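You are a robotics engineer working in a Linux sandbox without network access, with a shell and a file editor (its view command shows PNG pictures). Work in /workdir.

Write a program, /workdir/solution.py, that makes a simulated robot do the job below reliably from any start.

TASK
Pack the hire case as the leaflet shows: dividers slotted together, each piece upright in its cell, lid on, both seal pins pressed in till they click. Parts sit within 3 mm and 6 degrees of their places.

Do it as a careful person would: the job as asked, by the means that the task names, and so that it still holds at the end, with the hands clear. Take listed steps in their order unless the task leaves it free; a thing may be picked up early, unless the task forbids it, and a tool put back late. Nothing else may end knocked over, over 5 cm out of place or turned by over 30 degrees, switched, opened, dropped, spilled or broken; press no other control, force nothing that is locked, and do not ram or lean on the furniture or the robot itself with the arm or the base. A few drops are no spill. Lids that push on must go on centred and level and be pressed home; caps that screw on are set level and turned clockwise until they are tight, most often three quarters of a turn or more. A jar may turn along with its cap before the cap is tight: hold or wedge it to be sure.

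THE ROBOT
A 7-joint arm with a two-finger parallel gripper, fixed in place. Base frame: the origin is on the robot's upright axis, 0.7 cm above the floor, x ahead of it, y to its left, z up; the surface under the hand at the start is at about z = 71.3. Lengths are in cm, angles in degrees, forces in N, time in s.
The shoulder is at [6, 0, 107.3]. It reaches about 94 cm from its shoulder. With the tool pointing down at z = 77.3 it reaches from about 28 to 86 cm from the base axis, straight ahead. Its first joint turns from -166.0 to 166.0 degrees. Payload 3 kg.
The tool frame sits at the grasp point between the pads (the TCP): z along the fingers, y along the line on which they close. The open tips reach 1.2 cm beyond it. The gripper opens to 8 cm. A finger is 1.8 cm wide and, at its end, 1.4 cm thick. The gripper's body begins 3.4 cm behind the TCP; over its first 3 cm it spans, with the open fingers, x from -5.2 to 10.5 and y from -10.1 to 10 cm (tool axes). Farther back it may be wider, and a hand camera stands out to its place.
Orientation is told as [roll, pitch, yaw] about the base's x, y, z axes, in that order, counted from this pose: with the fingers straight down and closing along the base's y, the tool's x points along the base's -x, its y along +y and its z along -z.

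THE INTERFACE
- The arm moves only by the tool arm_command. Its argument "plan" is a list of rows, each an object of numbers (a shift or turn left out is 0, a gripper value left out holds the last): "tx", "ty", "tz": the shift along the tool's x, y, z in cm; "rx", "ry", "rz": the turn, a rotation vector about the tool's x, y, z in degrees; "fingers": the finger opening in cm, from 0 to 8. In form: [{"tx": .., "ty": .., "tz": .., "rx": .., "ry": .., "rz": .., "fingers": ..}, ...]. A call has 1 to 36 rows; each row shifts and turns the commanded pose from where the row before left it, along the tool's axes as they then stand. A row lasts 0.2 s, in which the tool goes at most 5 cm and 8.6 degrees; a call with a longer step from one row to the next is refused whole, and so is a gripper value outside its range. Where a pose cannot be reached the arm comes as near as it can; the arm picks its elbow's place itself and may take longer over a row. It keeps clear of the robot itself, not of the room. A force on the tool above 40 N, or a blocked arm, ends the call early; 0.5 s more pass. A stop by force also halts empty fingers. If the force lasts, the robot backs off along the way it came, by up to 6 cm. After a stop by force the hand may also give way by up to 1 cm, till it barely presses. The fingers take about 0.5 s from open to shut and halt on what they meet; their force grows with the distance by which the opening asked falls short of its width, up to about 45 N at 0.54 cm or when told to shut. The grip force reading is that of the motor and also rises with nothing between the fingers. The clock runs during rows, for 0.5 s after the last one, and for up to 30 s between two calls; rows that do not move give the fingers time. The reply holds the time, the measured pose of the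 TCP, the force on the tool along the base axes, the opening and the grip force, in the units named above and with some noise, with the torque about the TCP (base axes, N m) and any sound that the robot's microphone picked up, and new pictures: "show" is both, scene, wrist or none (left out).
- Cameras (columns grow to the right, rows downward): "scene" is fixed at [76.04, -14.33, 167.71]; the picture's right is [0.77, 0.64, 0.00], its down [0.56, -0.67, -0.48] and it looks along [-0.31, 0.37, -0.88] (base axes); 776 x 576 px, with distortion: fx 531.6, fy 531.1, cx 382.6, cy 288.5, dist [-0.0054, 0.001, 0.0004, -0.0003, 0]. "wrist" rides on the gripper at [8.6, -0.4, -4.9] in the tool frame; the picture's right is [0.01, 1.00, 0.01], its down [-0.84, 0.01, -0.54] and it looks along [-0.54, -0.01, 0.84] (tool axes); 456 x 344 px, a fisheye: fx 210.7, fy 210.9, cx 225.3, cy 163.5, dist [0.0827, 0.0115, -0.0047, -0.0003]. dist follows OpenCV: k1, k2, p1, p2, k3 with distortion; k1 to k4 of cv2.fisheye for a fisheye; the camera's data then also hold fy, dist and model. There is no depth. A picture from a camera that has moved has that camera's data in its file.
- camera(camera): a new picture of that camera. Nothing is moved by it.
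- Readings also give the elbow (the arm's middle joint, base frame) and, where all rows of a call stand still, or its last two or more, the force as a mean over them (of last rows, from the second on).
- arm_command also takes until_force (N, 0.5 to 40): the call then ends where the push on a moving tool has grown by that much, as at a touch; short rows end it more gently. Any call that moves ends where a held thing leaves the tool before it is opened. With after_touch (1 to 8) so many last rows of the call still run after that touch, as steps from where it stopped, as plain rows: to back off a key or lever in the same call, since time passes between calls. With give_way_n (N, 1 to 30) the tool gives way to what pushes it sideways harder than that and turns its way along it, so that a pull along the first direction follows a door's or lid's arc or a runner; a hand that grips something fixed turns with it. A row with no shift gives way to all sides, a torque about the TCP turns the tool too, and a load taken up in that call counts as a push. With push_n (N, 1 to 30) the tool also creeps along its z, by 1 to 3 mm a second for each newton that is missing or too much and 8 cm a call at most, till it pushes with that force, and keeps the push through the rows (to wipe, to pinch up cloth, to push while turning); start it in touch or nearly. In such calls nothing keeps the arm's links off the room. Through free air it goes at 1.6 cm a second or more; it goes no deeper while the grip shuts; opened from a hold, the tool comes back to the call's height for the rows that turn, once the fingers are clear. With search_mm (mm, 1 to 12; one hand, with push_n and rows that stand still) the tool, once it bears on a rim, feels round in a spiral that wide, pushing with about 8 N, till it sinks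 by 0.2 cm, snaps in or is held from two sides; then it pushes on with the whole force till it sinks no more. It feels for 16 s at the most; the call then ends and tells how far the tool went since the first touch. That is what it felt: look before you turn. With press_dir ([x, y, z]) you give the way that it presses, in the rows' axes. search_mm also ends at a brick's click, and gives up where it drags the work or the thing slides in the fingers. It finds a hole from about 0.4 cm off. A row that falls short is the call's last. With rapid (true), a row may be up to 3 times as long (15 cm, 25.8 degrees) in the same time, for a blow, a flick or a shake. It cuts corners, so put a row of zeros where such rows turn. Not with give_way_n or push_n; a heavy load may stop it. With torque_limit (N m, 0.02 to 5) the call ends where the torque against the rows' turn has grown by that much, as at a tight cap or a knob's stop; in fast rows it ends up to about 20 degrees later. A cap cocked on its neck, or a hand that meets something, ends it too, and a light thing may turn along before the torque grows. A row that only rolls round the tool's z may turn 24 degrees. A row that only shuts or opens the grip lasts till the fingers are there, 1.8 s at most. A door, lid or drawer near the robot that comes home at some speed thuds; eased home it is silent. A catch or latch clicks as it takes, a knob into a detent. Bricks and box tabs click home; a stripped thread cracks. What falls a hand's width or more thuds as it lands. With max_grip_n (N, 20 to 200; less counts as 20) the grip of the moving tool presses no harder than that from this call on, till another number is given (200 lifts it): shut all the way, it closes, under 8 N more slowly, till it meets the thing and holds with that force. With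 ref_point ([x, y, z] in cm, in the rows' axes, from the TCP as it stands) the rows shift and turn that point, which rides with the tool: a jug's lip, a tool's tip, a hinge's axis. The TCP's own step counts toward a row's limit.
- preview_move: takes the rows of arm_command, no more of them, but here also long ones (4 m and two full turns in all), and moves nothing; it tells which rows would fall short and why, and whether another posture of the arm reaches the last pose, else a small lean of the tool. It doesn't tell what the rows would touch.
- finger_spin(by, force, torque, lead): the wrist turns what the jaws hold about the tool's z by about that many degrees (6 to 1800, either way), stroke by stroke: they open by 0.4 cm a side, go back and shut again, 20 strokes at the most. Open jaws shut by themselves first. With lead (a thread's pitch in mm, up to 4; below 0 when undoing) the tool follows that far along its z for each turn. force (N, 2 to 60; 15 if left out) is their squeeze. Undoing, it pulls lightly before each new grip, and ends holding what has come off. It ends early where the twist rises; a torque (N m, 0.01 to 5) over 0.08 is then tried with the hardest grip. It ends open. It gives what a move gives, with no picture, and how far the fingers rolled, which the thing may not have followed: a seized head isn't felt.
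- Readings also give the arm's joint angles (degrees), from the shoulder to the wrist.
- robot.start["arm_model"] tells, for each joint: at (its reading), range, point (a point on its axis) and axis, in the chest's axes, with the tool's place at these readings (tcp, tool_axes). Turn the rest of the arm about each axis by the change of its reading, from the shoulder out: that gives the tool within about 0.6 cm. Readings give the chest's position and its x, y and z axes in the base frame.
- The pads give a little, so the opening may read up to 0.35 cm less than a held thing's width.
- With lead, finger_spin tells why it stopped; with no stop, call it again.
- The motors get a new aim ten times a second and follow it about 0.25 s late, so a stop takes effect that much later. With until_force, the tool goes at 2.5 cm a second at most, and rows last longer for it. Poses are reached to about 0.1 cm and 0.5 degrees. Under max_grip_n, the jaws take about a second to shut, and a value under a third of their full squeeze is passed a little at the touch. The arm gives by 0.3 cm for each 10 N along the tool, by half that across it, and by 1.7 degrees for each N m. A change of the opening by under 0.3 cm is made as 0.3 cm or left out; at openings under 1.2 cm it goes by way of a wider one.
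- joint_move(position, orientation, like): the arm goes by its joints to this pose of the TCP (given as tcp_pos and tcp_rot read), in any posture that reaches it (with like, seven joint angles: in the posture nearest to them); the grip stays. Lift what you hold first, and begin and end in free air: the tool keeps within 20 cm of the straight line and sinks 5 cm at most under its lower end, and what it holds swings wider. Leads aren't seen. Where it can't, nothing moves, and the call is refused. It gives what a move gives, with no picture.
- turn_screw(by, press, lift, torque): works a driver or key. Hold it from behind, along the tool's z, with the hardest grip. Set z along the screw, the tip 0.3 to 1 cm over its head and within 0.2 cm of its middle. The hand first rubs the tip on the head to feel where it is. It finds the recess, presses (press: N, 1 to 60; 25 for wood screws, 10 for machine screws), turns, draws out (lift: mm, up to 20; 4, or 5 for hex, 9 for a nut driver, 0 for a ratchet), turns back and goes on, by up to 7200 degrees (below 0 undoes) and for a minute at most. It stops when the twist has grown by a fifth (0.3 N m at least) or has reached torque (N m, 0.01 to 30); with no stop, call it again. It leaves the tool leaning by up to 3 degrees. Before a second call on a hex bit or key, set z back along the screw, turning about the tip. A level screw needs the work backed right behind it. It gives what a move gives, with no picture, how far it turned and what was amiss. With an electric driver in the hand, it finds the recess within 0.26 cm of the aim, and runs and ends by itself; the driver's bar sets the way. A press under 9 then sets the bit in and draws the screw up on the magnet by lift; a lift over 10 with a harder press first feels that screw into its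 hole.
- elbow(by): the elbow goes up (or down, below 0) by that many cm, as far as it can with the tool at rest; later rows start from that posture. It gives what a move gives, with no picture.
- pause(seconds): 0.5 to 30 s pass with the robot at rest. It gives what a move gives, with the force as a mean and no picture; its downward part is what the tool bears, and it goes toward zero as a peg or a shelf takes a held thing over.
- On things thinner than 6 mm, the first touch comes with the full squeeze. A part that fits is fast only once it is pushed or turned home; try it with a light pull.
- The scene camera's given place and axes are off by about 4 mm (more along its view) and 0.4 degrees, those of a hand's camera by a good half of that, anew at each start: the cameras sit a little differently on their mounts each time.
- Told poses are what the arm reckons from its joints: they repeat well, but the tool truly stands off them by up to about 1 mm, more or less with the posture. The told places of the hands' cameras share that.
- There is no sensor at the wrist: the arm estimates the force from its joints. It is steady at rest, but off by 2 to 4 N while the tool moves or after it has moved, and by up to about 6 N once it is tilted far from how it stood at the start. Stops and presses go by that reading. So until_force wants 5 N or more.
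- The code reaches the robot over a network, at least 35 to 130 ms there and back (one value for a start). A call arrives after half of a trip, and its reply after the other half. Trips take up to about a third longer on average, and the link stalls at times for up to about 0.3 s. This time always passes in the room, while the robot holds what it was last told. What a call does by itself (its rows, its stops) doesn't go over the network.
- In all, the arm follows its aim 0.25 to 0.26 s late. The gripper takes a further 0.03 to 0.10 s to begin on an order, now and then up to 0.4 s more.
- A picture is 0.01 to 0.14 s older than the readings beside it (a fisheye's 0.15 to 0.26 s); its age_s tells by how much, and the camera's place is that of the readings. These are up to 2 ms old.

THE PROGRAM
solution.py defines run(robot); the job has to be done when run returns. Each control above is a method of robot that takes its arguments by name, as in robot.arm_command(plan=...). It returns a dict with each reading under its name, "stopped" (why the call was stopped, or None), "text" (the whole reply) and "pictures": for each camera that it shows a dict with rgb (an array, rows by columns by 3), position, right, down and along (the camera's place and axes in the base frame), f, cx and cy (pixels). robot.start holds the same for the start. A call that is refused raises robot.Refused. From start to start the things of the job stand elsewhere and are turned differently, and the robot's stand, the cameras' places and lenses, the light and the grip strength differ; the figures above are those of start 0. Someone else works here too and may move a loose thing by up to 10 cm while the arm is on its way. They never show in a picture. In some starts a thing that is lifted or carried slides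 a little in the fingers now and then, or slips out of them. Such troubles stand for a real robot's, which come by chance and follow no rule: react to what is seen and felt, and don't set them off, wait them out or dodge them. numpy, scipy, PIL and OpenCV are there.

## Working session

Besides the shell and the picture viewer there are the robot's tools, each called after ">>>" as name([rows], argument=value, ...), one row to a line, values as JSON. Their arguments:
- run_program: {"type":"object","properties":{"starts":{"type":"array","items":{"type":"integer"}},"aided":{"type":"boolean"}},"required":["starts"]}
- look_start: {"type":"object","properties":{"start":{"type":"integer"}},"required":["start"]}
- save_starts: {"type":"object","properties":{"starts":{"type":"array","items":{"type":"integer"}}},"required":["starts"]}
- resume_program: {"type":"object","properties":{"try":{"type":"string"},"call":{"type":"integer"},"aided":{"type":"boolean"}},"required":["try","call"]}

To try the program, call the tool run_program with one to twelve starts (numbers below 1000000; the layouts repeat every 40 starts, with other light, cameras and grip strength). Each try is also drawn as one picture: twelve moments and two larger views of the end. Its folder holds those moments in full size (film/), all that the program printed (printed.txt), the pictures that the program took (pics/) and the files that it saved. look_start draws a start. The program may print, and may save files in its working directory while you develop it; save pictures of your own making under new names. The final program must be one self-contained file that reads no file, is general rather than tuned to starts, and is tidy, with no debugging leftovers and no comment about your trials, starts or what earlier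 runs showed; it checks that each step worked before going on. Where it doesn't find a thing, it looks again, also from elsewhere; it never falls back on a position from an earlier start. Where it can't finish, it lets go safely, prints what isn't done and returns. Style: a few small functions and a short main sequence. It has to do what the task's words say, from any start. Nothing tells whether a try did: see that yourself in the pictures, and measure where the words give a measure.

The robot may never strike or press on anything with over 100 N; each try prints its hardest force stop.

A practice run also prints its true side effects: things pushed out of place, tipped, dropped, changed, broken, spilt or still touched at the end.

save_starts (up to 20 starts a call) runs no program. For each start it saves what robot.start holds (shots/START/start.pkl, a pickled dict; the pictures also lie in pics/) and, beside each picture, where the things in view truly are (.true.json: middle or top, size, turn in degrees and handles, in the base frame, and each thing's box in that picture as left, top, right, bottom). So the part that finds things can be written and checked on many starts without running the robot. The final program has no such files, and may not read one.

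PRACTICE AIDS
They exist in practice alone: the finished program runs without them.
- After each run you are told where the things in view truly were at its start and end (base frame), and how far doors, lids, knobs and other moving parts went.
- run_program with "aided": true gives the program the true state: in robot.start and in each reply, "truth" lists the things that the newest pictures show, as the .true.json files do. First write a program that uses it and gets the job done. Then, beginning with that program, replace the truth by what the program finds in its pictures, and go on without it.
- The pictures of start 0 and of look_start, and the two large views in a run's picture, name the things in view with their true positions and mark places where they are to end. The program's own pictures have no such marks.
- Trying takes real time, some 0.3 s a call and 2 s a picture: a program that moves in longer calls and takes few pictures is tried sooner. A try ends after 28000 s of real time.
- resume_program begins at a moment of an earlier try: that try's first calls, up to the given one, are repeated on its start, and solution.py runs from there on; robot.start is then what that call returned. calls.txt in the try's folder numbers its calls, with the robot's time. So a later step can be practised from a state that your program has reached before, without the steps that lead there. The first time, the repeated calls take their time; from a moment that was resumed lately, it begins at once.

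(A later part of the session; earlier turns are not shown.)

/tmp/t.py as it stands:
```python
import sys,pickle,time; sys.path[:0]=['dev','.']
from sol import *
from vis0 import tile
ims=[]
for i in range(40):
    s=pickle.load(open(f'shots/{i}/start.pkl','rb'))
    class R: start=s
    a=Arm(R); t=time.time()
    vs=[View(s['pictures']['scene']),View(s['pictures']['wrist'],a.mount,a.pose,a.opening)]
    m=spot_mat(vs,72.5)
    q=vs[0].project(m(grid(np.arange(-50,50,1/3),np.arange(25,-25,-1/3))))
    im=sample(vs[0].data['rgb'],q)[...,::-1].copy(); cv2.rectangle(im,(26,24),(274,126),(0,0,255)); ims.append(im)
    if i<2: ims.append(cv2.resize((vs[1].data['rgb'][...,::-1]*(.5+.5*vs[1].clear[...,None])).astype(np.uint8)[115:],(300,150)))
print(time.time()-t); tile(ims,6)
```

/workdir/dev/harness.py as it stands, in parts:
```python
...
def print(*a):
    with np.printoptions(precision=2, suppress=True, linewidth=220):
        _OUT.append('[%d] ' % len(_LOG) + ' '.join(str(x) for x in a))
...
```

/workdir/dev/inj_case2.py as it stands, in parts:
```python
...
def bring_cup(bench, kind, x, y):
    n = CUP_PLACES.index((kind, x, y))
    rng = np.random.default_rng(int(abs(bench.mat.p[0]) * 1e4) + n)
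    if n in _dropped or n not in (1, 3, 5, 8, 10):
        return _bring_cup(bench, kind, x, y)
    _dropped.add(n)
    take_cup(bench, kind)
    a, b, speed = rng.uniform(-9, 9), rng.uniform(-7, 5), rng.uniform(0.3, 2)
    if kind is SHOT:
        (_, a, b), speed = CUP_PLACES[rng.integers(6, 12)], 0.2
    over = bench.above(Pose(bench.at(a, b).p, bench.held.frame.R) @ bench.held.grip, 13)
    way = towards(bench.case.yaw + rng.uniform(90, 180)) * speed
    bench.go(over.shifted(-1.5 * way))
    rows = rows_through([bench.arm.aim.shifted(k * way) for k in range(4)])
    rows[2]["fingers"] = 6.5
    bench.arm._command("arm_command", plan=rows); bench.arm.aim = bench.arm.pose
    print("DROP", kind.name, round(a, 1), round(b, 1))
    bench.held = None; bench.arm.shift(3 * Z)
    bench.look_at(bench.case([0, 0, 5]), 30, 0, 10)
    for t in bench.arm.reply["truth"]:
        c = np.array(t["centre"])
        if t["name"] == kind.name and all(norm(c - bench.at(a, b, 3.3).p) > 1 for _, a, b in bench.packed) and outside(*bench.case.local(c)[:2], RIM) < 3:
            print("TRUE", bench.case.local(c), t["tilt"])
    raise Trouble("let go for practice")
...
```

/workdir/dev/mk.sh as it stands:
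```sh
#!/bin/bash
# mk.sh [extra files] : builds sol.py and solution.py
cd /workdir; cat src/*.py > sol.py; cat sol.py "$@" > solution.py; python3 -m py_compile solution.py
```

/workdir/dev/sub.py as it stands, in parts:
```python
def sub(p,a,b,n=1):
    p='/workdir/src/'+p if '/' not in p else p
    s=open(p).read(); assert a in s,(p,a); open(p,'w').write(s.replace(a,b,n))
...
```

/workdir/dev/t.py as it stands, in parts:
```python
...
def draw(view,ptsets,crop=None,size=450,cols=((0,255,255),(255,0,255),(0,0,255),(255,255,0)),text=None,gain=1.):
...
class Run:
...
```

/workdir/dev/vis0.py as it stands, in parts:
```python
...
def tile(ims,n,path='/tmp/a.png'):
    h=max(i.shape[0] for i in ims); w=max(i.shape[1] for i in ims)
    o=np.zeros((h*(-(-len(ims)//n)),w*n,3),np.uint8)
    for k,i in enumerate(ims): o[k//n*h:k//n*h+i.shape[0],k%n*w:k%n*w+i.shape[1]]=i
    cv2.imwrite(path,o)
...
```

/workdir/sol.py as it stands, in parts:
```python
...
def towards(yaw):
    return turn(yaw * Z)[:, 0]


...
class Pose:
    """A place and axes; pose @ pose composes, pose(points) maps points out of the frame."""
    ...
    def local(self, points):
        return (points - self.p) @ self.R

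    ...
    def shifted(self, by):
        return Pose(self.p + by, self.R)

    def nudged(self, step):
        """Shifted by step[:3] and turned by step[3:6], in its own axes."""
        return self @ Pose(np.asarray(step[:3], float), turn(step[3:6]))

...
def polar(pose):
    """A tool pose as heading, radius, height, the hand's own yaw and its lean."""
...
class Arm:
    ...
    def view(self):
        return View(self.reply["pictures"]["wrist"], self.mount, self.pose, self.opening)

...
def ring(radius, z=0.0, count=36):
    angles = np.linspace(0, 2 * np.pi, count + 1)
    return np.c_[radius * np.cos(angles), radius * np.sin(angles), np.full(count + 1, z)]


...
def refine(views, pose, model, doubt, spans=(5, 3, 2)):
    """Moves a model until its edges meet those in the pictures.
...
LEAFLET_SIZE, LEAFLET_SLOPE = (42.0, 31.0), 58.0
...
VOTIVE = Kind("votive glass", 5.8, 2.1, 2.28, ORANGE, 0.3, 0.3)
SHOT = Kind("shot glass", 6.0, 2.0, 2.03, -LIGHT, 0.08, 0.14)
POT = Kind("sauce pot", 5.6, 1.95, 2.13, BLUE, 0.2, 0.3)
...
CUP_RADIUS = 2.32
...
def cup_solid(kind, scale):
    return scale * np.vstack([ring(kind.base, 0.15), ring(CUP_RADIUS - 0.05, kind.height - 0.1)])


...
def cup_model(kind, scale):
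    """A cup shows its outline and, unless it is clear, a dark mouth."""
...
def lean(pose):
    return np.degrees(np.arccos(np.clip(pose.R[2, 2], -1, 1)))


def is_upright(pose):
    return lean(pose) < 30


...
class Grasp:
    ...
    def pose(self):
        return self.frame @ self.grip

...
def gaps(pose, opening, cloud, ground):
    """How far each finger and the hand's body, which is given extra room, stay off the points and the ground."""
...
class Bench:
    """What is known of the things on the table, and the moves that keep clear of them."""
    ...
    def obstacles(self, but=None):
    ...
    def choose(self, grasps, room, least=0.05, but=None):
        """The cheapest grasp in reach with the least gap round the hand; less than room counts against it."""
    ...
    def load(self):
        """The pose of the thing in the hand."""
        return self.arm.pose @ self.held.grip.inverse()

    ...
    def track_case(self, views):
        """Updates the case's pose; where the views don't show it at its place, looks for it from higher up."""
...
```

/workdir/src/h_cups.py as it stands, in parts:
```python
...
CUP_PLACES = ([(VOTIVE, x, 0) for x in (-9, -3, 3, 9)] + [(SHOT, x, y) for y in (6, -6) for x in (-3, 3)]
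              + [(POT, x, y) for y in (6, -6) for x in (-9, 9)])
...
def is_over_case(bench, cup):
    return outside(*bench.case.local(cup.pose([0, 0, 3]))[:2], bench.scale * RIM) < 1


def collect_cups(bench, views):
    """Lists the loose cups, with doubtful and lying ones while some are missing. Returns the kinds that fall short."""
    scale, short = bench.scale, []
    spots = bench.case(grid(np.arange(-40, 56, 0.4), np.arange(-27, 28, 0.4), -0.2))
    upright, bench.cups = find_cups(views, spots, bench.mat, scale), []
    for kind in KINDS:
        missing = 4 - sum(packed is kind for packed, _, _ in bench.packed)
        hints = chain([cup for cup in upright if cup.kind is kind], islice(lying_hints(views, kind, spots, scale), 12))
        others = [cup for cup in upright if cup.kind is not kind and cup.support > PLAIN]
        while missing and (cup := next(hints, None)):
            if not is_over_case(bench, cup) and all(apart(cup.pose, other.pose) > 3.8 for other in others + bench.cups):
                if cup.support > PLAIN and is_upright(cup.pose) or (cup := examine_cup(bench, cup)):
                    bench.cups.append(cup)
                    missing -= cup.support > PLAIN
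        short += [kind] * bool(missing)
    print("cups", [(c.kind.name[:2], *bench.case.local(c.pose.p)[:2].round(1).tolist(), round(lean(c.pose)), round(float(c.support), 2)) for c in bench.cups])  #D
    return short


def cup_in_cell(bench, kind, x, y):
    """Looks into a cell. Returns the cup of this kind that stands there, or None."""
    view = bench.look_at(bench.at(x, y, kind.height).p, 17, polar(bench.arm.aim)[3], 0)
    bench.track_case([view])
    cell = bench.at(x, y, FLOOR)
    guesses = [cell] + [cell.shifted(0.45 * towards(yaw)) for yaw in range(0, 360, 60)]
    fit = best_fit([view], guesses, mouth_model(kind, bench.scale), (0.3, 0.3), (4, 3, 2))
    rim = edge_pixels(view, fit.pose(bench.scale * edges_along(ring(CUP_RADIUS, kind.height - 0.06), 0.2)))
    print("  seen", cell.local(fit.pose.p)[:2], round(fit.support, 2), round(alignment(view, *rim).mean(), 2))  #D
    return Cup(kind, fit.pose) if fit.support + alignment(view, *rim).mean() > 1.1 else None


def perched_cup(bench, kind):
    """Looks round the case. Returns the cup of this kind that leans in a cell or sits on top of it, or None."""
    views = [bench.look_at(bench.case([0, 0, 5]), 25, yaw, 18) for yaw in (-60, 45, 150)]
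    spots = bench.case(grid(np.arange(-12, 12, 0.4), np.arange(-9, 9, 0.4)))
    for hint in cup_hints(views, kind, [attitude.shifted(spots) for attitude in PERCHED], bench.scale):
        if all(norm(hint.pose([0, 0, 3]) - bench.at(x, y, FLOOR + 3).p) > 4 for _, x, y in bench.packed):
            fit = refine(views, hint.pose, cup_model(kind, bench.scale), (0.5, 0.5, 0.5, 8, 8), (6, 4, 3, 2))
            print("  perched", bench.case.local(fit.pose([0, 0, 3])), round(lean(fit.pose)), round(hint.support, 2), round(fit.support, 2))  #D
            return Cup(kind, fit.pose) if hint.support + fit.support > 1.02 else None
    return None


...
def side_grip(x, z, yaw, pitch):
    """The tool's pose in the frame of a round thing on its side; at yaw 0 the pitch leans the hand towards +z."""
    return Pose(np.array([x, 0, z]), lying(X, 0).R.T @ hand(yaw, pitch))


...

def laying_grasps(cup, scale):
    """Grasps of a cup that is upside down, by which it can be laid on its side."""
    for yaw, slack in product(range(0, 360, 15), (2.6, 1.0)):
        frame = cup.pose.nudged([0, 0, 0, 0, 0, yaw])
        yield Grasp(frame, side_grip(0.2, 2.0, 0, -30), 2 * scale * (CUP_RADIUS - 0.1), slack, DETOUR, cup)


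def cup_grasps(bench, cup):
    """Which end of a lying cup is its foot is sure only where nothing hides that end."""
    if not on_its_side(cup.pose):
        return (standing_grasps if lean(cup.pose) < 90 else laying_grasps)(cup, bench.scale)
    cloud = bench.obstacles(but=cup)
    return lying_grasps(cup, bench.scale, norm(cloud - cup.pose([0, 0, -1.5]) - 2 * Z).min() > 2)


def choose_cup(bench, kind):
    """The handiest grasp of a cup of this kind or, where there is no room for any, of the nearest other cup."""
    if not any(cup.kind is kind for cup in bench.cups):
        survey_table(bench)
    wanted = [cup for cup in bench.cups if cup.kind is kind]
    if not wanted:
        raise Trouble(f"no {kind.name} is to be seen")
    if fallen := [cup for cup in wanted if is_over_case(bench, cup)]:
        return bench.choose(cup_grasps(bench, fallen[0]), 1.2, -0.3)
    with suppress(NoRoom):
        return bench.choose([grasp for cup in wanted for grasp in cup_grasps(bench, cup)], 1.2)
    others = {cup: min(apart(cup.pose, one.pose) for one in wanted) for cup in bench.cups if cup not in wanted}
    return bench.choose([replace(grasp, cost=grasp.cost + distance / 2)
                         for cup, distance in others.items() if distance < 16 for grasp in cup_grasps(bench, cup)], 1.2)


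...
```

View /tmp/a.png

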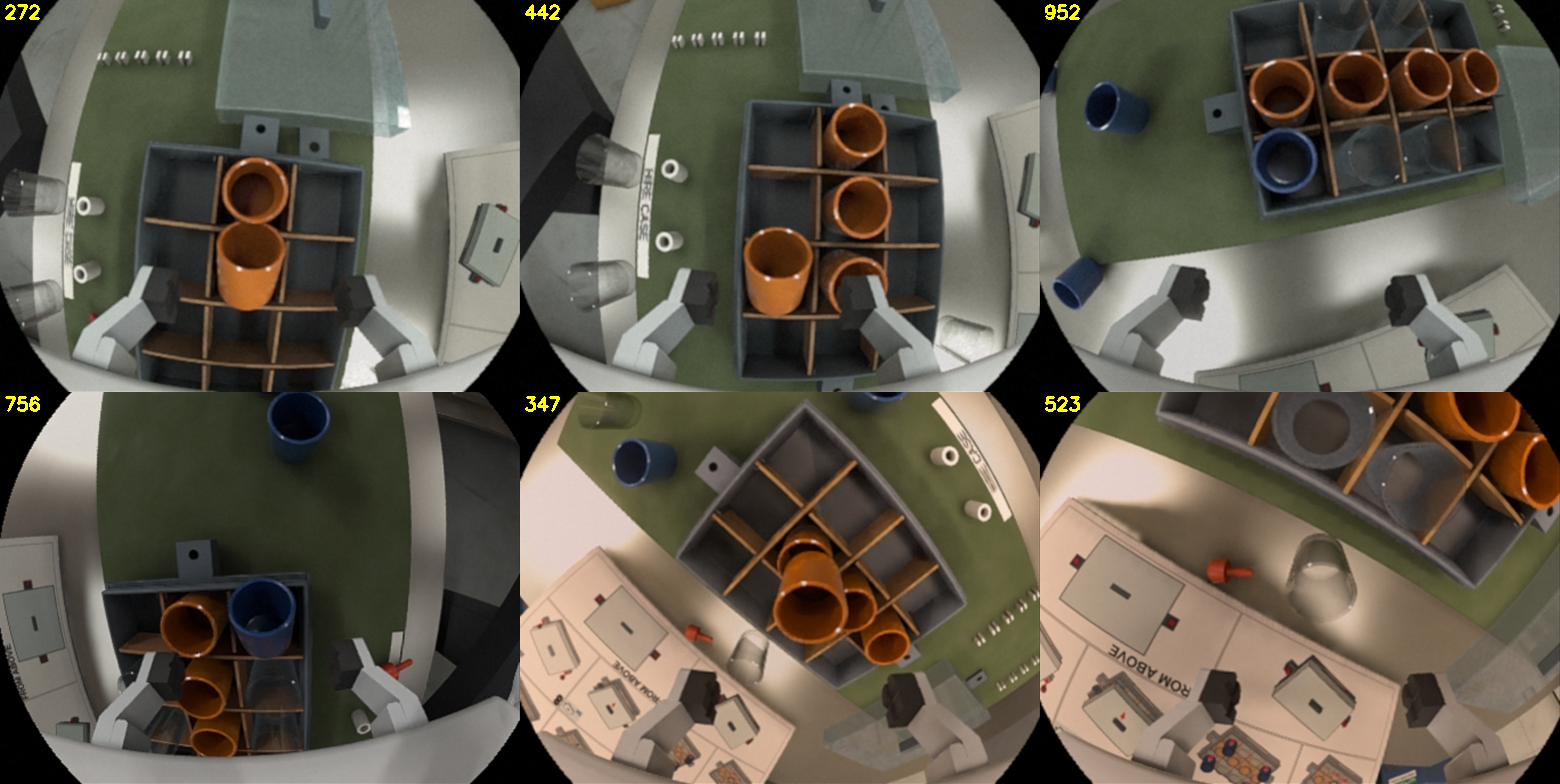

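```bash
cd /workdir && p(){ awk -v a=$2 -v b=$3 '{n=substr($1,2)+0; if(n>=a&&n<=b) print}' runs/046_start$1/out.txt | cut -c1-260; echo; }; p 84 455 522; grep -n "cups" runs/046_start84/out.txt | head -3 | cut -c1-420; p 80 938 951
```

```text
[459] DROP shot glass -3 -6
[461] TRUE [-3.   -6.1   3.27] 0
[461] TROUBLE let go for practice
[463]   seen [-0.07  0.32] 0.35 0.55
[473]   examined shot glass [  0.85 -16.52] 0 0.34 [(0, 44, 0.14), (180, -46, 0.01), (93, 176, 0.25)]
[476]   examined shot glass [ -3.02 -22.14] 0 0.29 [(11, -90, 0.06), (169, 90, -0.04), (92, 165, 0.21)]
[479]   examined shot glass [13.93 -0.42] 0 0.26 [(0, 44, 0.13), (180, -46, 0.1), (91, -77, 0.15)]
[482]   examined shot glass [ 51.78 -27.69] 0 0.25 [(0, 44, 0.09), (180, -46, 0.02), (97, 72, 0.19)]
[485]   examined shot glass [ -3.17 -16.64] 0 0.25 [(0, 44, 0.16), (180, -46, -0.02), (89, -159, 0.15)]
[488]   examined shot glass [-9.7  23.03] 90 0.4 [(0, 44, 0.13), (180, -46, 0.58), (85, 163, 0.19)]
[488] cups [('sa', 20.4, 3.9, 0, 0.83), ('sa', 9.4, -14.5, 0, 0.81), ('sa', 25.0, -18.6, 0, 0.67), ('sa', 41.7, -8.1, 0, 0.51), ('sh', 41.6, -19.8, 0, 0.7), ('sh', -1.8, 14.3, 0, 0.55), ('sh', -8.9, 23.8, 180, 0.58)]
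[491] pin [ 10.46 -23.73   0.37] -164 90 0.86
[494] pin [ 4.47 18.94  0.37] 23 90 0.71
[496] shot glass [ 41.55 -19.76  -0.6 ] 0 grasp [57. 39.  0. -0.] 2.6 relook [0.04 0.31] 0.53
[500]   drawn in [-5.62  1.55  0.6 ]
[508]   down [-0.03  0.   -0.04] [-0.14 -0.    0.02] 4.39
[511]   seen [ 0.19 -0.2 ] 0.82 0.81
[519]   down [ 0.01 -0.01  0.  ] [-0.    0.    0.06] 4.4
[522]   seen [ 0.01 -0.01] 1.0 0.81

2:[19] cups [('vo', 24.5, -8.1, 0, 0.78), ('vo', 17.5, -19.3, 0, 0.73), ('vo', 33.4, 13.4, 10, 0.7), ('vo', 42.3, 0.6, 0, 0.67), ('sa', 9.6, -14.7, 0, 0.84), ('sa', 20.6, 3.7, 0, 0.83), ('sa', 25.3, -18.7, 0, 0.67), ('sa', 42.0, -8.2, 0, 0.53), ('sh', 33.7, -18.6, 0, 0.83), ('sh', 28.3, 1.9, 0, 0.77), ('sh', 41.8, -20.0, 0, 0.7), ('sh', -1.4, 14.1, 0, 0.55)]
44:[212] cups [('vo', 19.8, -4.7, 0, 0.76), ('vo', 42.0, 0.9, 0, 0.71), ('vo', 17.3, -19.0, 0, 0.7), ('vo', 33.1, 13.7, 10, 0.7), ('sa', 20.4, 3.9, 0, 0.84), ('sa', 9.4, -14.4, 0, 0.79), ('sa', 25.1, -18.5, 0, 0.61), ('sa', 41.7, -8.0, 0, 0.53), ('sh', 33.5, -18.3, 0, 0.84), ('sh', 28.1, 2.2, 0, 0.75), ('sh', 41.6, -19.7, 0, 0.69), ('sh', -1.8, 14.5, 0, 0.53)]
53:[246] cups [('vo', 19.6, -4.8, 0, 0.73), ('vo', 17.1, -19.0, 0, 0.71), ('vo', 32.9, 13.7, 10, 0.71), ('sa', 20.2, 3.9, 0, 0.82), ('sa', 9.3, -14.4, 0, 0.81), ('sa', 24.9, -18.5, 0, 0.61), ('sa', 41.5, -7.9, 0, 0.5), ('sh', 33.3, -18.3, 0, 0.84), ('sh', 27.9, 2.2, 0, 0.75), ('sh', 41.4, -19.6, 0, 0.68), ('sh', -1.9, 14.3, 0, 0.53)]
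[938]   seen [-0.61 -0.12] 0.26 0.37
[945] cups [('sa', 36.4, 12.6, 15, 0.77), ('sa', 24.3, -3.1, 0, 0.75), ('sa', 39.6, -13.7, 12, 0.66)]
[951] cups [('sa', 36.4, 12.6, 15, 0.81), ('sa', 24.3, -3.1, 0, 0.78), ('sa', 39.7, -13.6, 11, 0.72)]
```

```bash
cd /workdir && cat > /tmp/v.py <<'EOF'
exec(open('/workdir/dev/td.py').read())
r=Run('046_start84'); P=r.case.nudged([-8.9,23.8,5.4,180,0,0])
a=pickle.load(open(r.path+'/cal2.pkl','rb')); lf=Pose(*a[2:]); print(r.case.local(lf.p),lean(lf),lf.local(P([0,0,3])),LEAFLET_SIZE)
ims=[draw(r.view(i),[P(cup_solid(SHOT,r.scale))[::3]],size=520,text=i) for i in (485,486,487)]
tile(ims,3)
EOF
rm -f /tmp/a.png; python3 /tmp/v.py; grep -n "leaflet" src/*.py | grep -v "#D" | cut -c1-150;  awk '{n=substr($1,2)+0; if(n>=538&&n<=600) print}' runs/046_start84/out.txt | cut -c1-200
```

```text
[ 2.438 21.385 -0.486] 58.00000000000001 [-11.512   3.167   0.377] (42.0, 31.0)
src/b_case.py:104:def find_leaflet(views, mat):
src/e_bench.py:84:        self.mat = self.case = self.leaflet = self.lid = None
src/e_bench.py:104:        if self.leaflet:
src/e_bench.py:106:            parts += [self.leaflet(grid(np.arange(-1.5, width + 2) - width / 2, np.arange(height), 0.3).reshape(-1, 3))]
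src/f_case.py:36:    """Measures the case from all sides, and the mat and the leaflet with it. Returns the views of the case."""
src/f_case.py:42:        bench.leaflet = find_leaflet(behind, bench.mat)
src/f_case.py:48:            bench.leaflet = find_leaflet(behind, bench.mat)
[538]   down [-0.04  0.08 -0.08] [0.15 0.17 0.1 ] 4.15
[542]   track [-0.09 -0.09  0.  ] -0.07 0.77
[542]   seen [-0.02 -0.2 ] 0.88 0.85
[550]   down [-0.04 -0.   -0.04] [ 0.   -0.    0.03] 4.23
[553]   seen [ 0.06 -0.01] 1.0 0.85
[560] cups [('sa', 20.3, 3.9, 0, 0.83), ('sa', 9.4, -14.5, 0, 0.79), ('sa', 25.0, -18.5, 0, 0.71), ('sa', 41.6, -8.0, 0, 0.52), ('sh', -2.1, 13.1, 13, 0.51)]
[563] pin [ 10.43 -23.73   0.51] -163 90 0.87
[566] pin [ 4.45 18.95  0.37] 23 90 0.63
[568] shot glass [-2.08 13.1  -0.19] 13 grasp [78. 37. 10.  1.] 2.6 relook [-0.02 -0.  ] 0.59
[572]   drawn in [0.72 0.69 0.6 ]
[580]   down [ 0.06  0.03 -0.02] [-0.1  -0.1  -0.09] 4.35
[583]   seen [0.16 0.13] 0.92 0.85
[591]   down [-0.01 -0.04  0.02] [-0.    0.    0.05] 4.4
[594]   seen [0.02 0.04] 1.0 0.87
[596] sauce pot [41.66 -7.97 -0.6 ] 0 grasp [67. 47.  0. -0.] 2.6 relook [-0.12 -0.  ] 0.89
[600]   drawn in [-5.66  0.13  0.6 ]
```

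View /tmp/a.png

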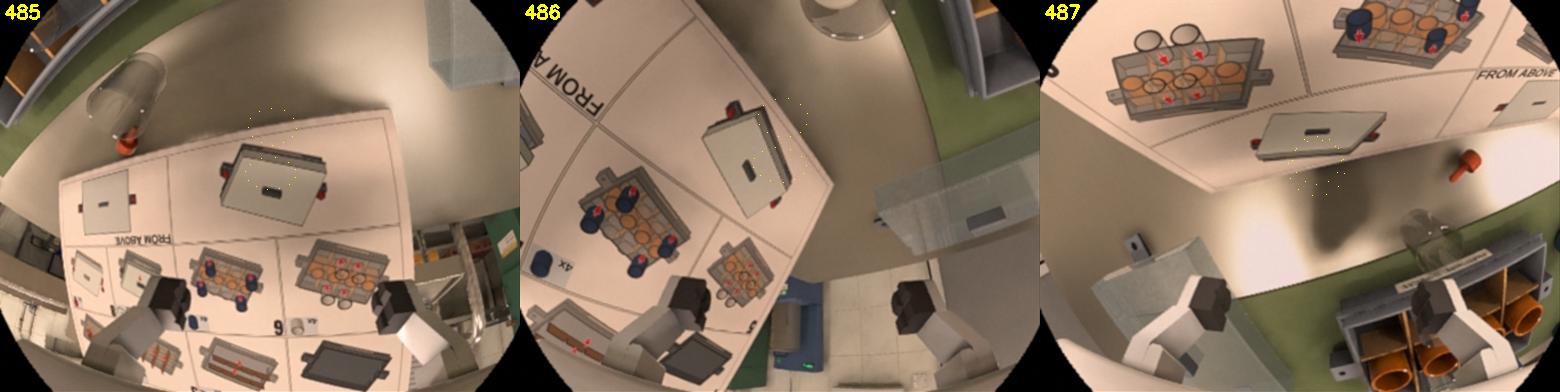

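```bash
cd /workdir && sed -n 96,119p src/b_case.py; python3 - <<'EOF'
exec(open('/workdir/dev/sub.py').read())
sub('h_cups.py','''def collect_cups(bench, views):''','''def is_on_table(bench, cup):
    """Neither in the case nor one of the leaflet's drawings."""
    along, _, before = bench.leaflet.local(cup.pose([0, 0, 3]))
    return not is_over_case(bench, cup) and (before > 1 or abs(along) > LEAFLET_SIZE[0] / 2)


def collect_cups(bench, views):''')
sub('h_cups.py','if not is_over_case(bench, cup) and all(apart','if is_on_table(bench, cup) and all(apart')
sub('h_cups.py','''    guesses = [cell] + [cell.shifted(0.45 * towards(yaw)) for yaw in range(0, 360, 60)]
''','''    guesses = [cell @ Pose(step) for step in chain([0 * X], ring(0.45, 0, 6)[1:], ring(0.9, 0, 8)[1:])]
''')
sub('h_cups.py','''            fit = refine(views, hint.pose, cup_model(kind, bench.scale), (0.5, 0.5, 0.5, 8, 8), (6, 4, 3, 2))
''','''            doubt = (0.5, 0.5, 0.5) if is_upright(hint.pose) else (0.5, 0.5, 0.5, 8, 8)
            fit = refine(views, hint.pose, cup_model(kind, bench.scale), doubt, (6, 4, 3, 2))
''')
sub('h_cups.py','fit.support > 1.02','fit.support > 0.8')
sub('h_cups.py','''def laying_grasps(cup, scale):''','''def leaning_grasps(cup, scale):
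    """Grasps of a cup that leans in the case. The fingers get over its neighbours only close to its mouth."""
    for (up, back, cost), (yaw, pitch) in product(((0.2, 1.8, 0), (0.6, 0.9, 1), (0.9, 0.3, 4), (1.1, -0.1, 8)),
                                                  ((0, 40), (0, 55), (180, -40), (180, -25))):
        grip = side_grip(up, scale * cup.kind.height - back, yaw, pitch)
        yield Grasp(cup.pose, grip, 2 * scale * CUP_RADIUS, 1.0, cost, cup)


def laying_grasps(cup, scale):''')
sub('h_cups.py','''    cloud = bench.obstacles(but=cup)
''','''    if is_over_case(bench, cup):
        return leaning_grasps(cup, bench.scale)
    cloud = bench.obstacles(but=cup)
''')
sub('h_cups.py','''    wanted = [cup for cup in bench.cups if cup.kind is kind]
''','''    wanted = [cup for cup in bench.cups if cup.kind is kind]
    wanted = [cup for cup in wanted if is_over_case(bench, cup)] or wanted
''')
sub('h_cups.py','''    if fallen := [cup for cup in wanted if is_over_case(bench, cup)]:
        return bench.choose(cup_grasps(bench, fallen[0]), 1.2, -0.3)
''','')
EOF
dev/mk.sh dev/inj_case2.py dev/harness.py; python3 dev/final.py
cat > /tmp/g.py <<'EOF'
exec(open('/workdir/dev/td.py').read())
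class A:
    def can_follow(s,p): return True
for name,i,kind,n in (('046_start80',266,VOTIVE,1),('046_start80',436,VOTIVE,3),('046_start82',748,POT,8),('046_start82',250,VOTIVE,1),('046_start114',347,VOTIVE,3),('046_start114',608,POT,8),('046_start84',728,POT,10)):
    r=Run(name); b=Bench.__new__(Bench); a=pickle.load(open(r.path+'/cal2.pkl','rb'))
    b.__dict__.update(arm=A(),scale=r.scale,mat=Pose(*a[:2]),case=r.case,leaflet=Pose(*a[2:]),lid=None,dividers=[],cups=[],pins=[],packed=set(CUP_PLACES[:n]),tried=[],held=None)
    V=[r.view(j) for j in [j for j in r.idx if j<i][-3:]]; b.track_case(V); it=iter(V); b.look_at=lambda *a:next(it); b.route=lambda p:[p]
    cup=perched_cup(b,kind); b.cups=[cup]
    try:
        g=choose_cup(b,kind); print(name,i,g.grip.p,b.case.local(g.pose.p),polar(g.pose).round(),gaps(g.pose,g.opening,b.obstacles(),0))
    except Trouble as e: print(name,i,e)
EOF
python3 /tmp/g.py
```

```text
    edges = edges_along(rectangle(*scale * MAT_SIZE / 2, 0), 1.5)
    guesses = [rough @ Pose(rough.local(case.p) * axes) for axes in (X + Z, Z)]
    return best_fit(views, guesses, lambda *_: [(edges, more(GREEN))], (4, 2, 0, 0, 0, 3), (30, 15, 6, 3)).pose


LEAFLET_SIZE, LEAFLET_SLOPE = (42.0, 31.0), 58.0


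def find_leaflet(views, mat):
    """The sloping plane behind the mat on which the print is the same in all pictures."""
    marks = [np.tanh(3 * thin_lines(view.colour @ -LIGHT)) for view in views]
    prints = [cv2.GaussianBlur(mark, (0, 0), 2) - cv2.GaussianBlur(mark, (0, 0), 7) for mark in marks]
    xs = np.arange(-45, 45.0)

    def agreement(y, yaw):
        plane = mat.nudged([0, y, -MAT_THICKNESS, 0, 0, yaw]).nudged([0, 0, 0, LEAFLET_SLOPE, 0, 0])
        pixels = [view.project(plane(grid(xs, np.arange(5, 31.0)))) for view in views]
        values = np.array([sample(ink, at) * view.shows(at) for view, ink, at in zip(views, prints, pixels)])
        alike = np.mean(values.sum(0) ** 2 - np.sum(values ** 2, 0), 0)
        alike = ndimage.uniform_filter1d(alike, int(LEAFLET_SIZE[0]), mode="constant")
        return alike.max(), y, yaw, plane.nudged([xs[alike.argmax()], 0, 0, 0, 0, 0])

    _, y, yaw, _ = max(agreement(y, yaw) for y in np.arange(17, 42, 1.2) for yaw in range(-32, 33, 4))
    return max(agreement(y + dy, yaw + by) for dy in (-1, -0.5, 0, 0.5, 1) for by in (-3, -1.5, 0, 1.5, 3))[-1]
unused var differs {'zoom'}
unused var feature {'shown'}
2378 lines; over 120: 0 prints: 2
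  track [ 0.303 -0.153  0.   ] 0.07 0.9
  perched [-3.169  0.256  4.81 ] 52 0.52 0.66
046_start80 266 [0.6   0.    4.694] [-4.139  0.158  6.319] [ 44.  50.  78.  93. -17.  -3.] [0.5   0.5   1.624]
  track [0.328 0.023 0.   ] -0.13 0.83
  perched [ 2.205 -5.922  4.896] 49 0.7 0.65
046_start80 436 [1.1   0.    5.694] [ 0.882 -5.871  7.487] [ 38.  44.  79.  96. -14.  -1.] [0.345 0.5   2.729]
  track [ 0.144 -0.229  0.   ] 0.01 0.88
  perched [ 9.077 -5.503  4.962] 48 0.82 0.78
046_start82 748 [1.1   0.    5.624] [10.307 -5.652  7.523] [ 22.  46.  80. 108.  -0.  -4.] [0.399 0.5   2.454]
  track [ 0.11  -0.222  0.   ] 0.03 0.96
  perched [2.411 0.232 5.107] 52 0.79 0.72
046_start82 250 [0.6   0.    4.821] [2.395 1.291 6.705] [33. 51. 79. 10. -2. 17.] [0.5   0.5   1.594]
  track [ 0.227 -0.091  0.   ] 0.26 0.94
  perched [ 3.621 -6.358  5.312] 46 0.76 0.71
046_start114 347 [0.6  0.   4.95] [ 3.578 -7.341  7.099] [41. 58. 80. 15. -5.  3.] [0.5   0.5   1.389]
  track [ 0.215 -0.094  0.   ] 0.26 0.96
  perched [-0.433  2.419  7.53 ] 56 0.85 0.68
046_start114 608 [0.6   0.    4.748] [-1.246  1.646  8.999] [ 46.  67.  82. -36.  -7.  -3.] [0.5   0.5   1.389]
  track [ 0.235 -0.203  0.   ] 0.09 0.86
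  perched [-0.849 -3.093  7.612] 41 0.84 0.79
046_start84 728 [0.2   0.    3.649] [-1.075 -3.259  8.23 ] [ 52.  61.  81. 115.  -5.  -5.] [0.5   0.5   0.646]
```

```bash
cd /workdir && sed -i 's/n not in (1, 3, 5, 8, 10)/n not in (2, 3, 8, 9)/; s/a, b, speed = rng.uniform(-9, 9), rng.uniform(-7, 5), rng.uniform(0.3, 2)/a, b, speed = (rng.uniform(-9, 3), rng.choice([-6, 6]) + rng.uniform(-1.5, 1.5), 0.7) if n < 8 else (rng.choice([-9, 9]) + rng.choice([-1.4, 1.4]), -6 + rng.uniform(-1.5, 1), 0.3)/' dev/inj_case2.py && dev/mk.sh dev/inj_case2.py dev/harness.py
```

```text
(no output)
```

>>> run_program(starts=[81,118,121,119], aided=true)

```text
start 81: the program ran to its end; ended at 2948 s after 948 calls; force stops 0; side effects: none; picture: runs/047_start81/film.png
truly, at the start (base frame, cm): long divider middle [16.4, 62.9, 75.3], turned 143.0 degrees; long divider middle [16.9, 66.2, 75.3], turned 139.0 degrees; short divider middle [11.0, 57.9, 75.3], turned 139.0 degrees; short divider middle [12.0, 60.5, 75.3], turned 139.0 degrees; short divider middle [13.6, 62.4, 75.3], turned 139.0 degrees; shot glass middle [63.7, 35.3, 76.3], turned -47.0 degrees; shot glass middle [65.4, 12.6, 75.8], turned -161.0 degrees; shot glass middle [76.7, 45.3, 75.8], turned 125.0 degrees; shot glass middle [57.8, 32.7, 76.3], turned 163.0 degrees; votive glass middle [52.4, 18.4, 76.0], turned 61.0 degrees; votive glass middle [46.0, 23.1, 75.9], turned -38.0 degrees; votive glass middle [84.5, 35.8, 75.7], turned 131.0 degrees; votive glass middle [64.1, 51.6, 76.2], turned -140.0 degrees; sauce pot middle [37.2, 34.4, 76.1], turned 40.0 degrees; sauce pot middle [70.8, 18.5, 75.6], turned -76.0 degrees; sauce pot middle [79.3, 29.9, 75.6], turned 146.0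 degrees
truly, at the end (base frame, cm): long divider middle [46.8, 55.5, 75.6], turned 139.0 degrees; long divider middle [42.9, 51.2, 75.6], turned 139.0 degrees; short divider middle [44.9, 53.4, 75.6], turned 47.0 degrees; short divider middle [40.5, 57.2, 75.6], turned 47.0 degrees; short divider middle [49.2, 49.6, 75.6], turned 47.0 degrees; shot glass middle [38.9, 50.8, 76.7], turned -32.0 degrees; shot glass middle [46.4, 59.7, 76.7], turned -110.0 degrees; shot glass middle [43.3, 47.2, 76.7], turned 174.0 degrees; shot glass middle [50.9, 56.0, 76.7], turned -162.0 degrees; votive glass middle [38.3, 59.1, 76.6], turned -175.0 degrees; votive glass middle [42.7, 55.4, 76.6], turned -19.0 degrees; votive glass middle [47.0, 51.6, 76.6], turned 40.0 degrees; votive glass middle [51.5, 47.7, 76.6], turned -134.0 degrees; sauce pot middle [42.0, 63.5, 76.5], turned 44.0 degrees; sauce pot middle [47.7, 43.4, 76.5], turned -57.0 degrees; sauce pot middle [34.5, 54.6, 76.5], turned 180.0 degrees
cpu 314 calls 949 pics 483

start 118: the program ran to its end; ended at 1817 s after 643 calls; force stops 0; side effects: none; picture: runs/047_start118/film.png
truly, at the start (base frame, cm): long divider middle [16.9, 54.3, 73.6], turned 136.0 degrees; long divider middle [18.6, 56.2, 73.6], turned 136.0 degrees; short divider middle [11.6, 48.8, 73.6], turned 136.0 degrees; short divider middle [13.4, 50.7, 73.6], turned 136.0 degrees; short divider middle [15.1, 52.5, 73.6], turned 136.0 degrees; shot glass middle [78.2, 23.6, 74.7], turned -32.0 degrees; shot glass middle [66.1, 19.1, 74.7], turned -141.0 degrees; shot glass middle [41.6, 15.1, 74.4], turned 160.0 degrees; shot glass middle [64.1, 44.7, 74.1], turned 94.0 degrees; votive glass middle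 [54.3, 9.4, 74.6], turned 33.0 degrees; votive glass middle [68.9, 5.3, 74.0], turned 50.0 degrees; votive glass middle [73.7, 10.1, 74.0], turned 143.0 degrees; votive glass middle [70.5, 25.5, 74.6], turned 2.0 degrees; sauce pot middle [61.4, -2.0, 73.9], turned -150.0 degrees; sauce pot middle [54.3, 23.1, 74.5], turned -82.0 degrees; sauce pot middle [83.8, 26.2, 73.9], turned 5.0 degrees
truly, at the end (base frame, cm): long divider middle [48.1, 44.1, 74.0], turned 137.0 degrees; long divider middle [44.2, 39.8, 74.0], turned 137.0 degrees; short divider middle [41.9, 45.9, 74.0], turned 49.0 degrees; short divider middle [50.4, 38.0, 74.0], turned 49.0 degrees; short divider middle [46.1, 41.9, 74.0], turned 49.0 degrees; shot glass middle [52.3, 44.2, 75.0], turned -5.0 degrees; shot glass middle [48.1, 48.1, 75.0], turned -109.0 degrees; shot glass middle [44.3, 35.7, 75.0], turned 176.0 degrees; shot glass middle [40.1, 39.7, 75.0], turned 111.0 degrees; votive glass middle [52.6, 35.9, 74.9], turned -82.0 degrees; votive glass middle [39.8, 47.9, 74.9], turned -173.0 degrees; votive glass middle [44.0, 44.0, 74.9], turned 172.0 degrees; votive glass middle [48.2, 39.9, 74.9], turned 49.0 degrees; sauce pot middle [48.6, 31.7, 74.8], turned 56.0 degrees; sauce pot middle [43.8, 52.2, 74.8], turned -125.0 degrees; sauce pot middle [56.5, 40.2, 74.8], turned 36.0 degrees
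cpu 164 calls 644 pics 282

start 121: the program ran to its end; ended at 1674 s after 612 calls; force stops 0; side effects: none; picture: runs/047_start121/film.png
truly, at the start (base frame, cm): long divider middle [16.4, 62.9, 75.3], turned 143.0 degrees; long divider middle [16.9, 66.2, 75.3], turned 139.0 degrees; short divider middle [11.0, 57.9, 75.3], turned 139.0 degrees; short divider middle [12.0, 60.5, 75.3], turned 139.0 degrees; short divider middle [13.6, 62.4, 75.3], turned 139.0 degrees; shot glass middle [63.7, 35.3, 76.3], turned -47.0 degrees; shot glass middle [65.4, 12.6, 75.8], turned -161.0 degrees; shot glass middle [76.7, 45.3, 75.8], turned 125.0 degrees; shot glass middle [57.8, 32.7, 76.3], turned 163.0 degrees; votive glass middle [52.4, 18.4, 76.0], turned 61.0 degrees; votive glass middle [46.0, 23.1, 75.9], turned -38.0 degrees; votive glass middle [84.5, 35.8, 75.7], turned 131.0 degrees; votive glass middle [64.1, 51.6, 76.2], turned -140.0 degrees; sauce pot middle [37.2, 34.4, 76.1], turned 40.0 degrees; sauce pot middle [70.8, 18.5, 75.6], turned -76.0 degrees; sauce pot middle [79.3, 29.9, 75.6], turned 146.0 degrees
truly, at the end (base frame, cm): long divider middle [43.0, 51.6, 75.6], turned 140.0 degrees; long divider middle [46.9, 55.8, 75.6], turned 140.0 degrees; short divider middle [45.0, 53.8, 75.7], turned 48.0 degrees; short divider middle [40.6, 57.5, 75.6], turned 47.0 degrees; short divider middle [49.4, 50.0, 75.6], turned 47.0 degrees; shot glass middle [39.1, 51.1, 76.7], turned -57.0 degrees; shot glass middle [46.5, 59.9, 76.7], turned -126.0 degrees; shot glass middle [43.0, 47.6, 76.7], turned 172.0 degrees; shot glass middle [51.0, 56.2, 76.7], turned -162.0 degrees; votive glass middle [42.8,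 55.5, 76.6], turned 95.0 degrees; votive glass middle [38.4, 59.4, 76.6], turned -33.0 degrees; votive glass middle [51.6, 48.2, 76.6], turned 88.0 degrees; votive glass middle [47.2, 51.9, 76.6], turned -139.0 degrees; sauce pot middle [55.4, 52.4, 76.5], turned 33.0 degrees; sauce pot middle [42.1, 63.7, 76.5], turned -74.0 degrees; sauce pot middle [47.9, 43.6, 76.5], turned -180.0 degrees
cpu 192 calls 613 pics 262

start 119: the program ran to its end; ended at 1738 s after 710 calls; force stops 0; side effects: hc pot1 is still touched; picture: runs/047_start119/film.png
truly, at the start (base frame, cm): long divider middle [5.5, 55.8, 73.8], turned 141.0 degrees; long divider middle [7.1, 57.8, 73.8], turned 141.0 degrees; short divider middle [0.6, 49.8, 73.8], turned 141.0 degrees; short divider middle [2.2, 51.8, 73.8], turned 141.0 degrees; short divider middle [3.9, 53.8, 73.8], turned 141.0 degrees; shot glass middle [67.3, 6.2, 74.3], turned 66.0 degrees; shot glass middle [31.6, 21.4, 74.7], turned 118.0 degrees; shot glass middle [70.9, 36.9, 74.6], turned -40.0 degrees; shot glass middle [77.2, 31.4, 74.6], turned 154.0 degrees; votive glass middle [69.2, 19.6, 74.2], turned 19.0 degrees; votive glass middle [30.2, 34.2, 74.8], turned 126.0 degrees; votive glass middle [50.2, 14.8, 74.8], turned 77.0 degrees; votive glass middle [60.7, 44.1, 74.6], turned 4.0 degrees; sauce pot middle [59.8, 25.0, 74.7], turned -22.0 degrees; sauce pot middle [38.5, 15.5, 74.4], turned -125.0 degrees; sauce pot middle [61.9, 30.6, 74.7], turned 114.0 degrees
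truly, at the end (base frame, cm): long divider middle [38.3, 48.3, 74.2], turned 141.0 degrees; long divider middle [34.5, 43.8, 74.2], turned 141.0 degrees; short divider middle [31.8, 49.8, 74.2], turned 49.0 degrees; short divider middle [41.0, 42.3, 74.2], turned 49.0 degrees; short divider middle [36.4, 46.0, 74.2], turned 49.0 degrees; shot glass middle [35.0, 39.6, 75.3], turned -168.0 degrees; shot glass middle [30.4, 43.3, 75.3], turned 123.0 degrees; shot glass middle [37.8, 52.6, 75.3], turned -18.0 degrees; shot glass middle [42.5, 48.9, 75.3], turned 168.0 degrees; votive glass middle [29.5, 51.7, 75.2], turned 56.0 degrees; votive glass middle [43.4, 40.4, 75.2], turned 153.0 degrees; votive glass middle [34.2, 47.8, 75.2], turned 114.0 degrees; votive glass middle [38.8, 44.2, 75.2], turned -12.0 degrees; sauce pot middle [25.8, 46.9, 75.1], turned 0.0 degrees; sauce pot middle [39.3, 18.5, 90.3], turned -126.0 degrees; sauce pot middle [33.1, 56.2, 75.1], turned 135.0 degrees
File "solution.py", line 385, in unwind
    self._command("joint_move", position=pose.p.tolist(), orientation=angles.tolist(),
    ~~~~~~~~~~~~~^^^^^^^^^^^^^^^^^^^^^^^^^^^^^^^^^^^^^^^^^^^^^^^^^^^^^^^^^^^^^^^^^^^^^
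                  like=[float(outward(pose.p)), 0, 0, 110, 0, 70, 0])
                  ^^^^^^^^^^^^^^^^^^^^^^^^^^^^^^^^^^^^^^^^^^^^^^^^^^^
  File "solution.py", line 323, in _command
    raise Trouble(str(refusal)) from refusal
<run_path>.Trouble: it found no way there; nothing moved

cpu 207 calls 697 pics 248
```

```bash
cd /workdir && for d in runs/047_*; do echo "== $d"; grep -E "DROP|TRUE|perched|TROUBLE|Stopped|packed and" $d/out.txt | grep -v "let go for" | cut -c1-100 | awk '{k=$2 $3 $4; if(k!=p2 && k!=p1 || $2=="DROP" || $2=="TRUE") print; p2=p1; p1=k}' | head -20; done
```

```text
== runs/047_start118
[188] TROUBLE stopped in row 4: the held thing left the tool; the commanded pose is now the measured
[229] TROUBLE the fingers missed
[273] DROP votive glass 0.6 6.6
[275] TRUE [3.37 6.39 4.76] 46
[303]   perched [3.43 6.45 4.95] 49 0.8 0.66
[349] DROP votive glass -6.9 -6.6
[351] TRUE [-8.74 -6.39  4.86] 48
[378]   perched [-8.65 -6.21  5.28] 51 0.81 0.71
[499] TROUBLE stopped in row 9: the held thing left the tool; the commanded pose is now the measured
[640] The case is packed and sealed.
== runs/047_start119
[224] TROUBLE the votive glass has moved
[271] DROP votive glass -4.6 -4.8
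[273] TRUE [-3.53 -6.22  3.25] 0
[428] DROP sauce pot -7.6 -6.0
[455]   perched [-8.95 -5.28  5.42] 49 0.79 0.63
[466] TROUBLE the hand has no room
[490]   perched [-8.99 -5.2   5.2 ] 48 0.79 0.61
[535] DROP sauce pot 7.6 -5.3
[599] TROUBLE a pose is out of reach
[606] TROUBLE it found no way there; nothing moved
[690] Stopped because it found no way there; nothing moved. Not done: pieces, lid, seal pins.
== runs/047_start121
[278] DROP votive glass -7.3 -7.4
[280] TRUE [-8.13 -5.47  3.18] 0
[335] DROP votive glass -4.5 -5.4
[337] TRUE [-2.34 -5.03  4.68] 47
[364]   perched [-2.31 -5.16  4.87] 51 0.72 0.68
[486] DROP sauce pot 10.4 -6.6
[488] TRUE [ 9.05 -6.29  3.08] 0
[538] DROP sauce pot 10.4 -7.1
[540] TRUE [ 9.28 -6.18  3.08] 0
[609] The case is packed and sealed.
== runs/047_start81
[87] TROUBLE stopped in row 3: the held thing left the tool; the commanded pose is now the measured 
[475] DROP votive glass -1.9 5.2
[477] TRUE [-3.26  5.55  4.65] 47
[505]   perched [-3.49  5.65  4.77] 50 0.7 0.74
[555] DROP votive glass -7.2 5.3
[557] TRUE [-8.66  5.71  4.85] 44
[584]   perched [-8.77  5.5   5.29] 48 0.69 0.72
[596] TROUBLE the hand has no room
[627]   perched [-8.83  5.52  5.01] 47 0.71 0.72
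[711] TROUBLE something is in the hand's way
[776] DROP sauce pot -7.6 -7.0
[800]   perched [-8.81 -6.35  4.99] 49 0.81 0.76
[860] DROP sauce pot 7.6 -5.4
[945] The case is packed and sealed.
```

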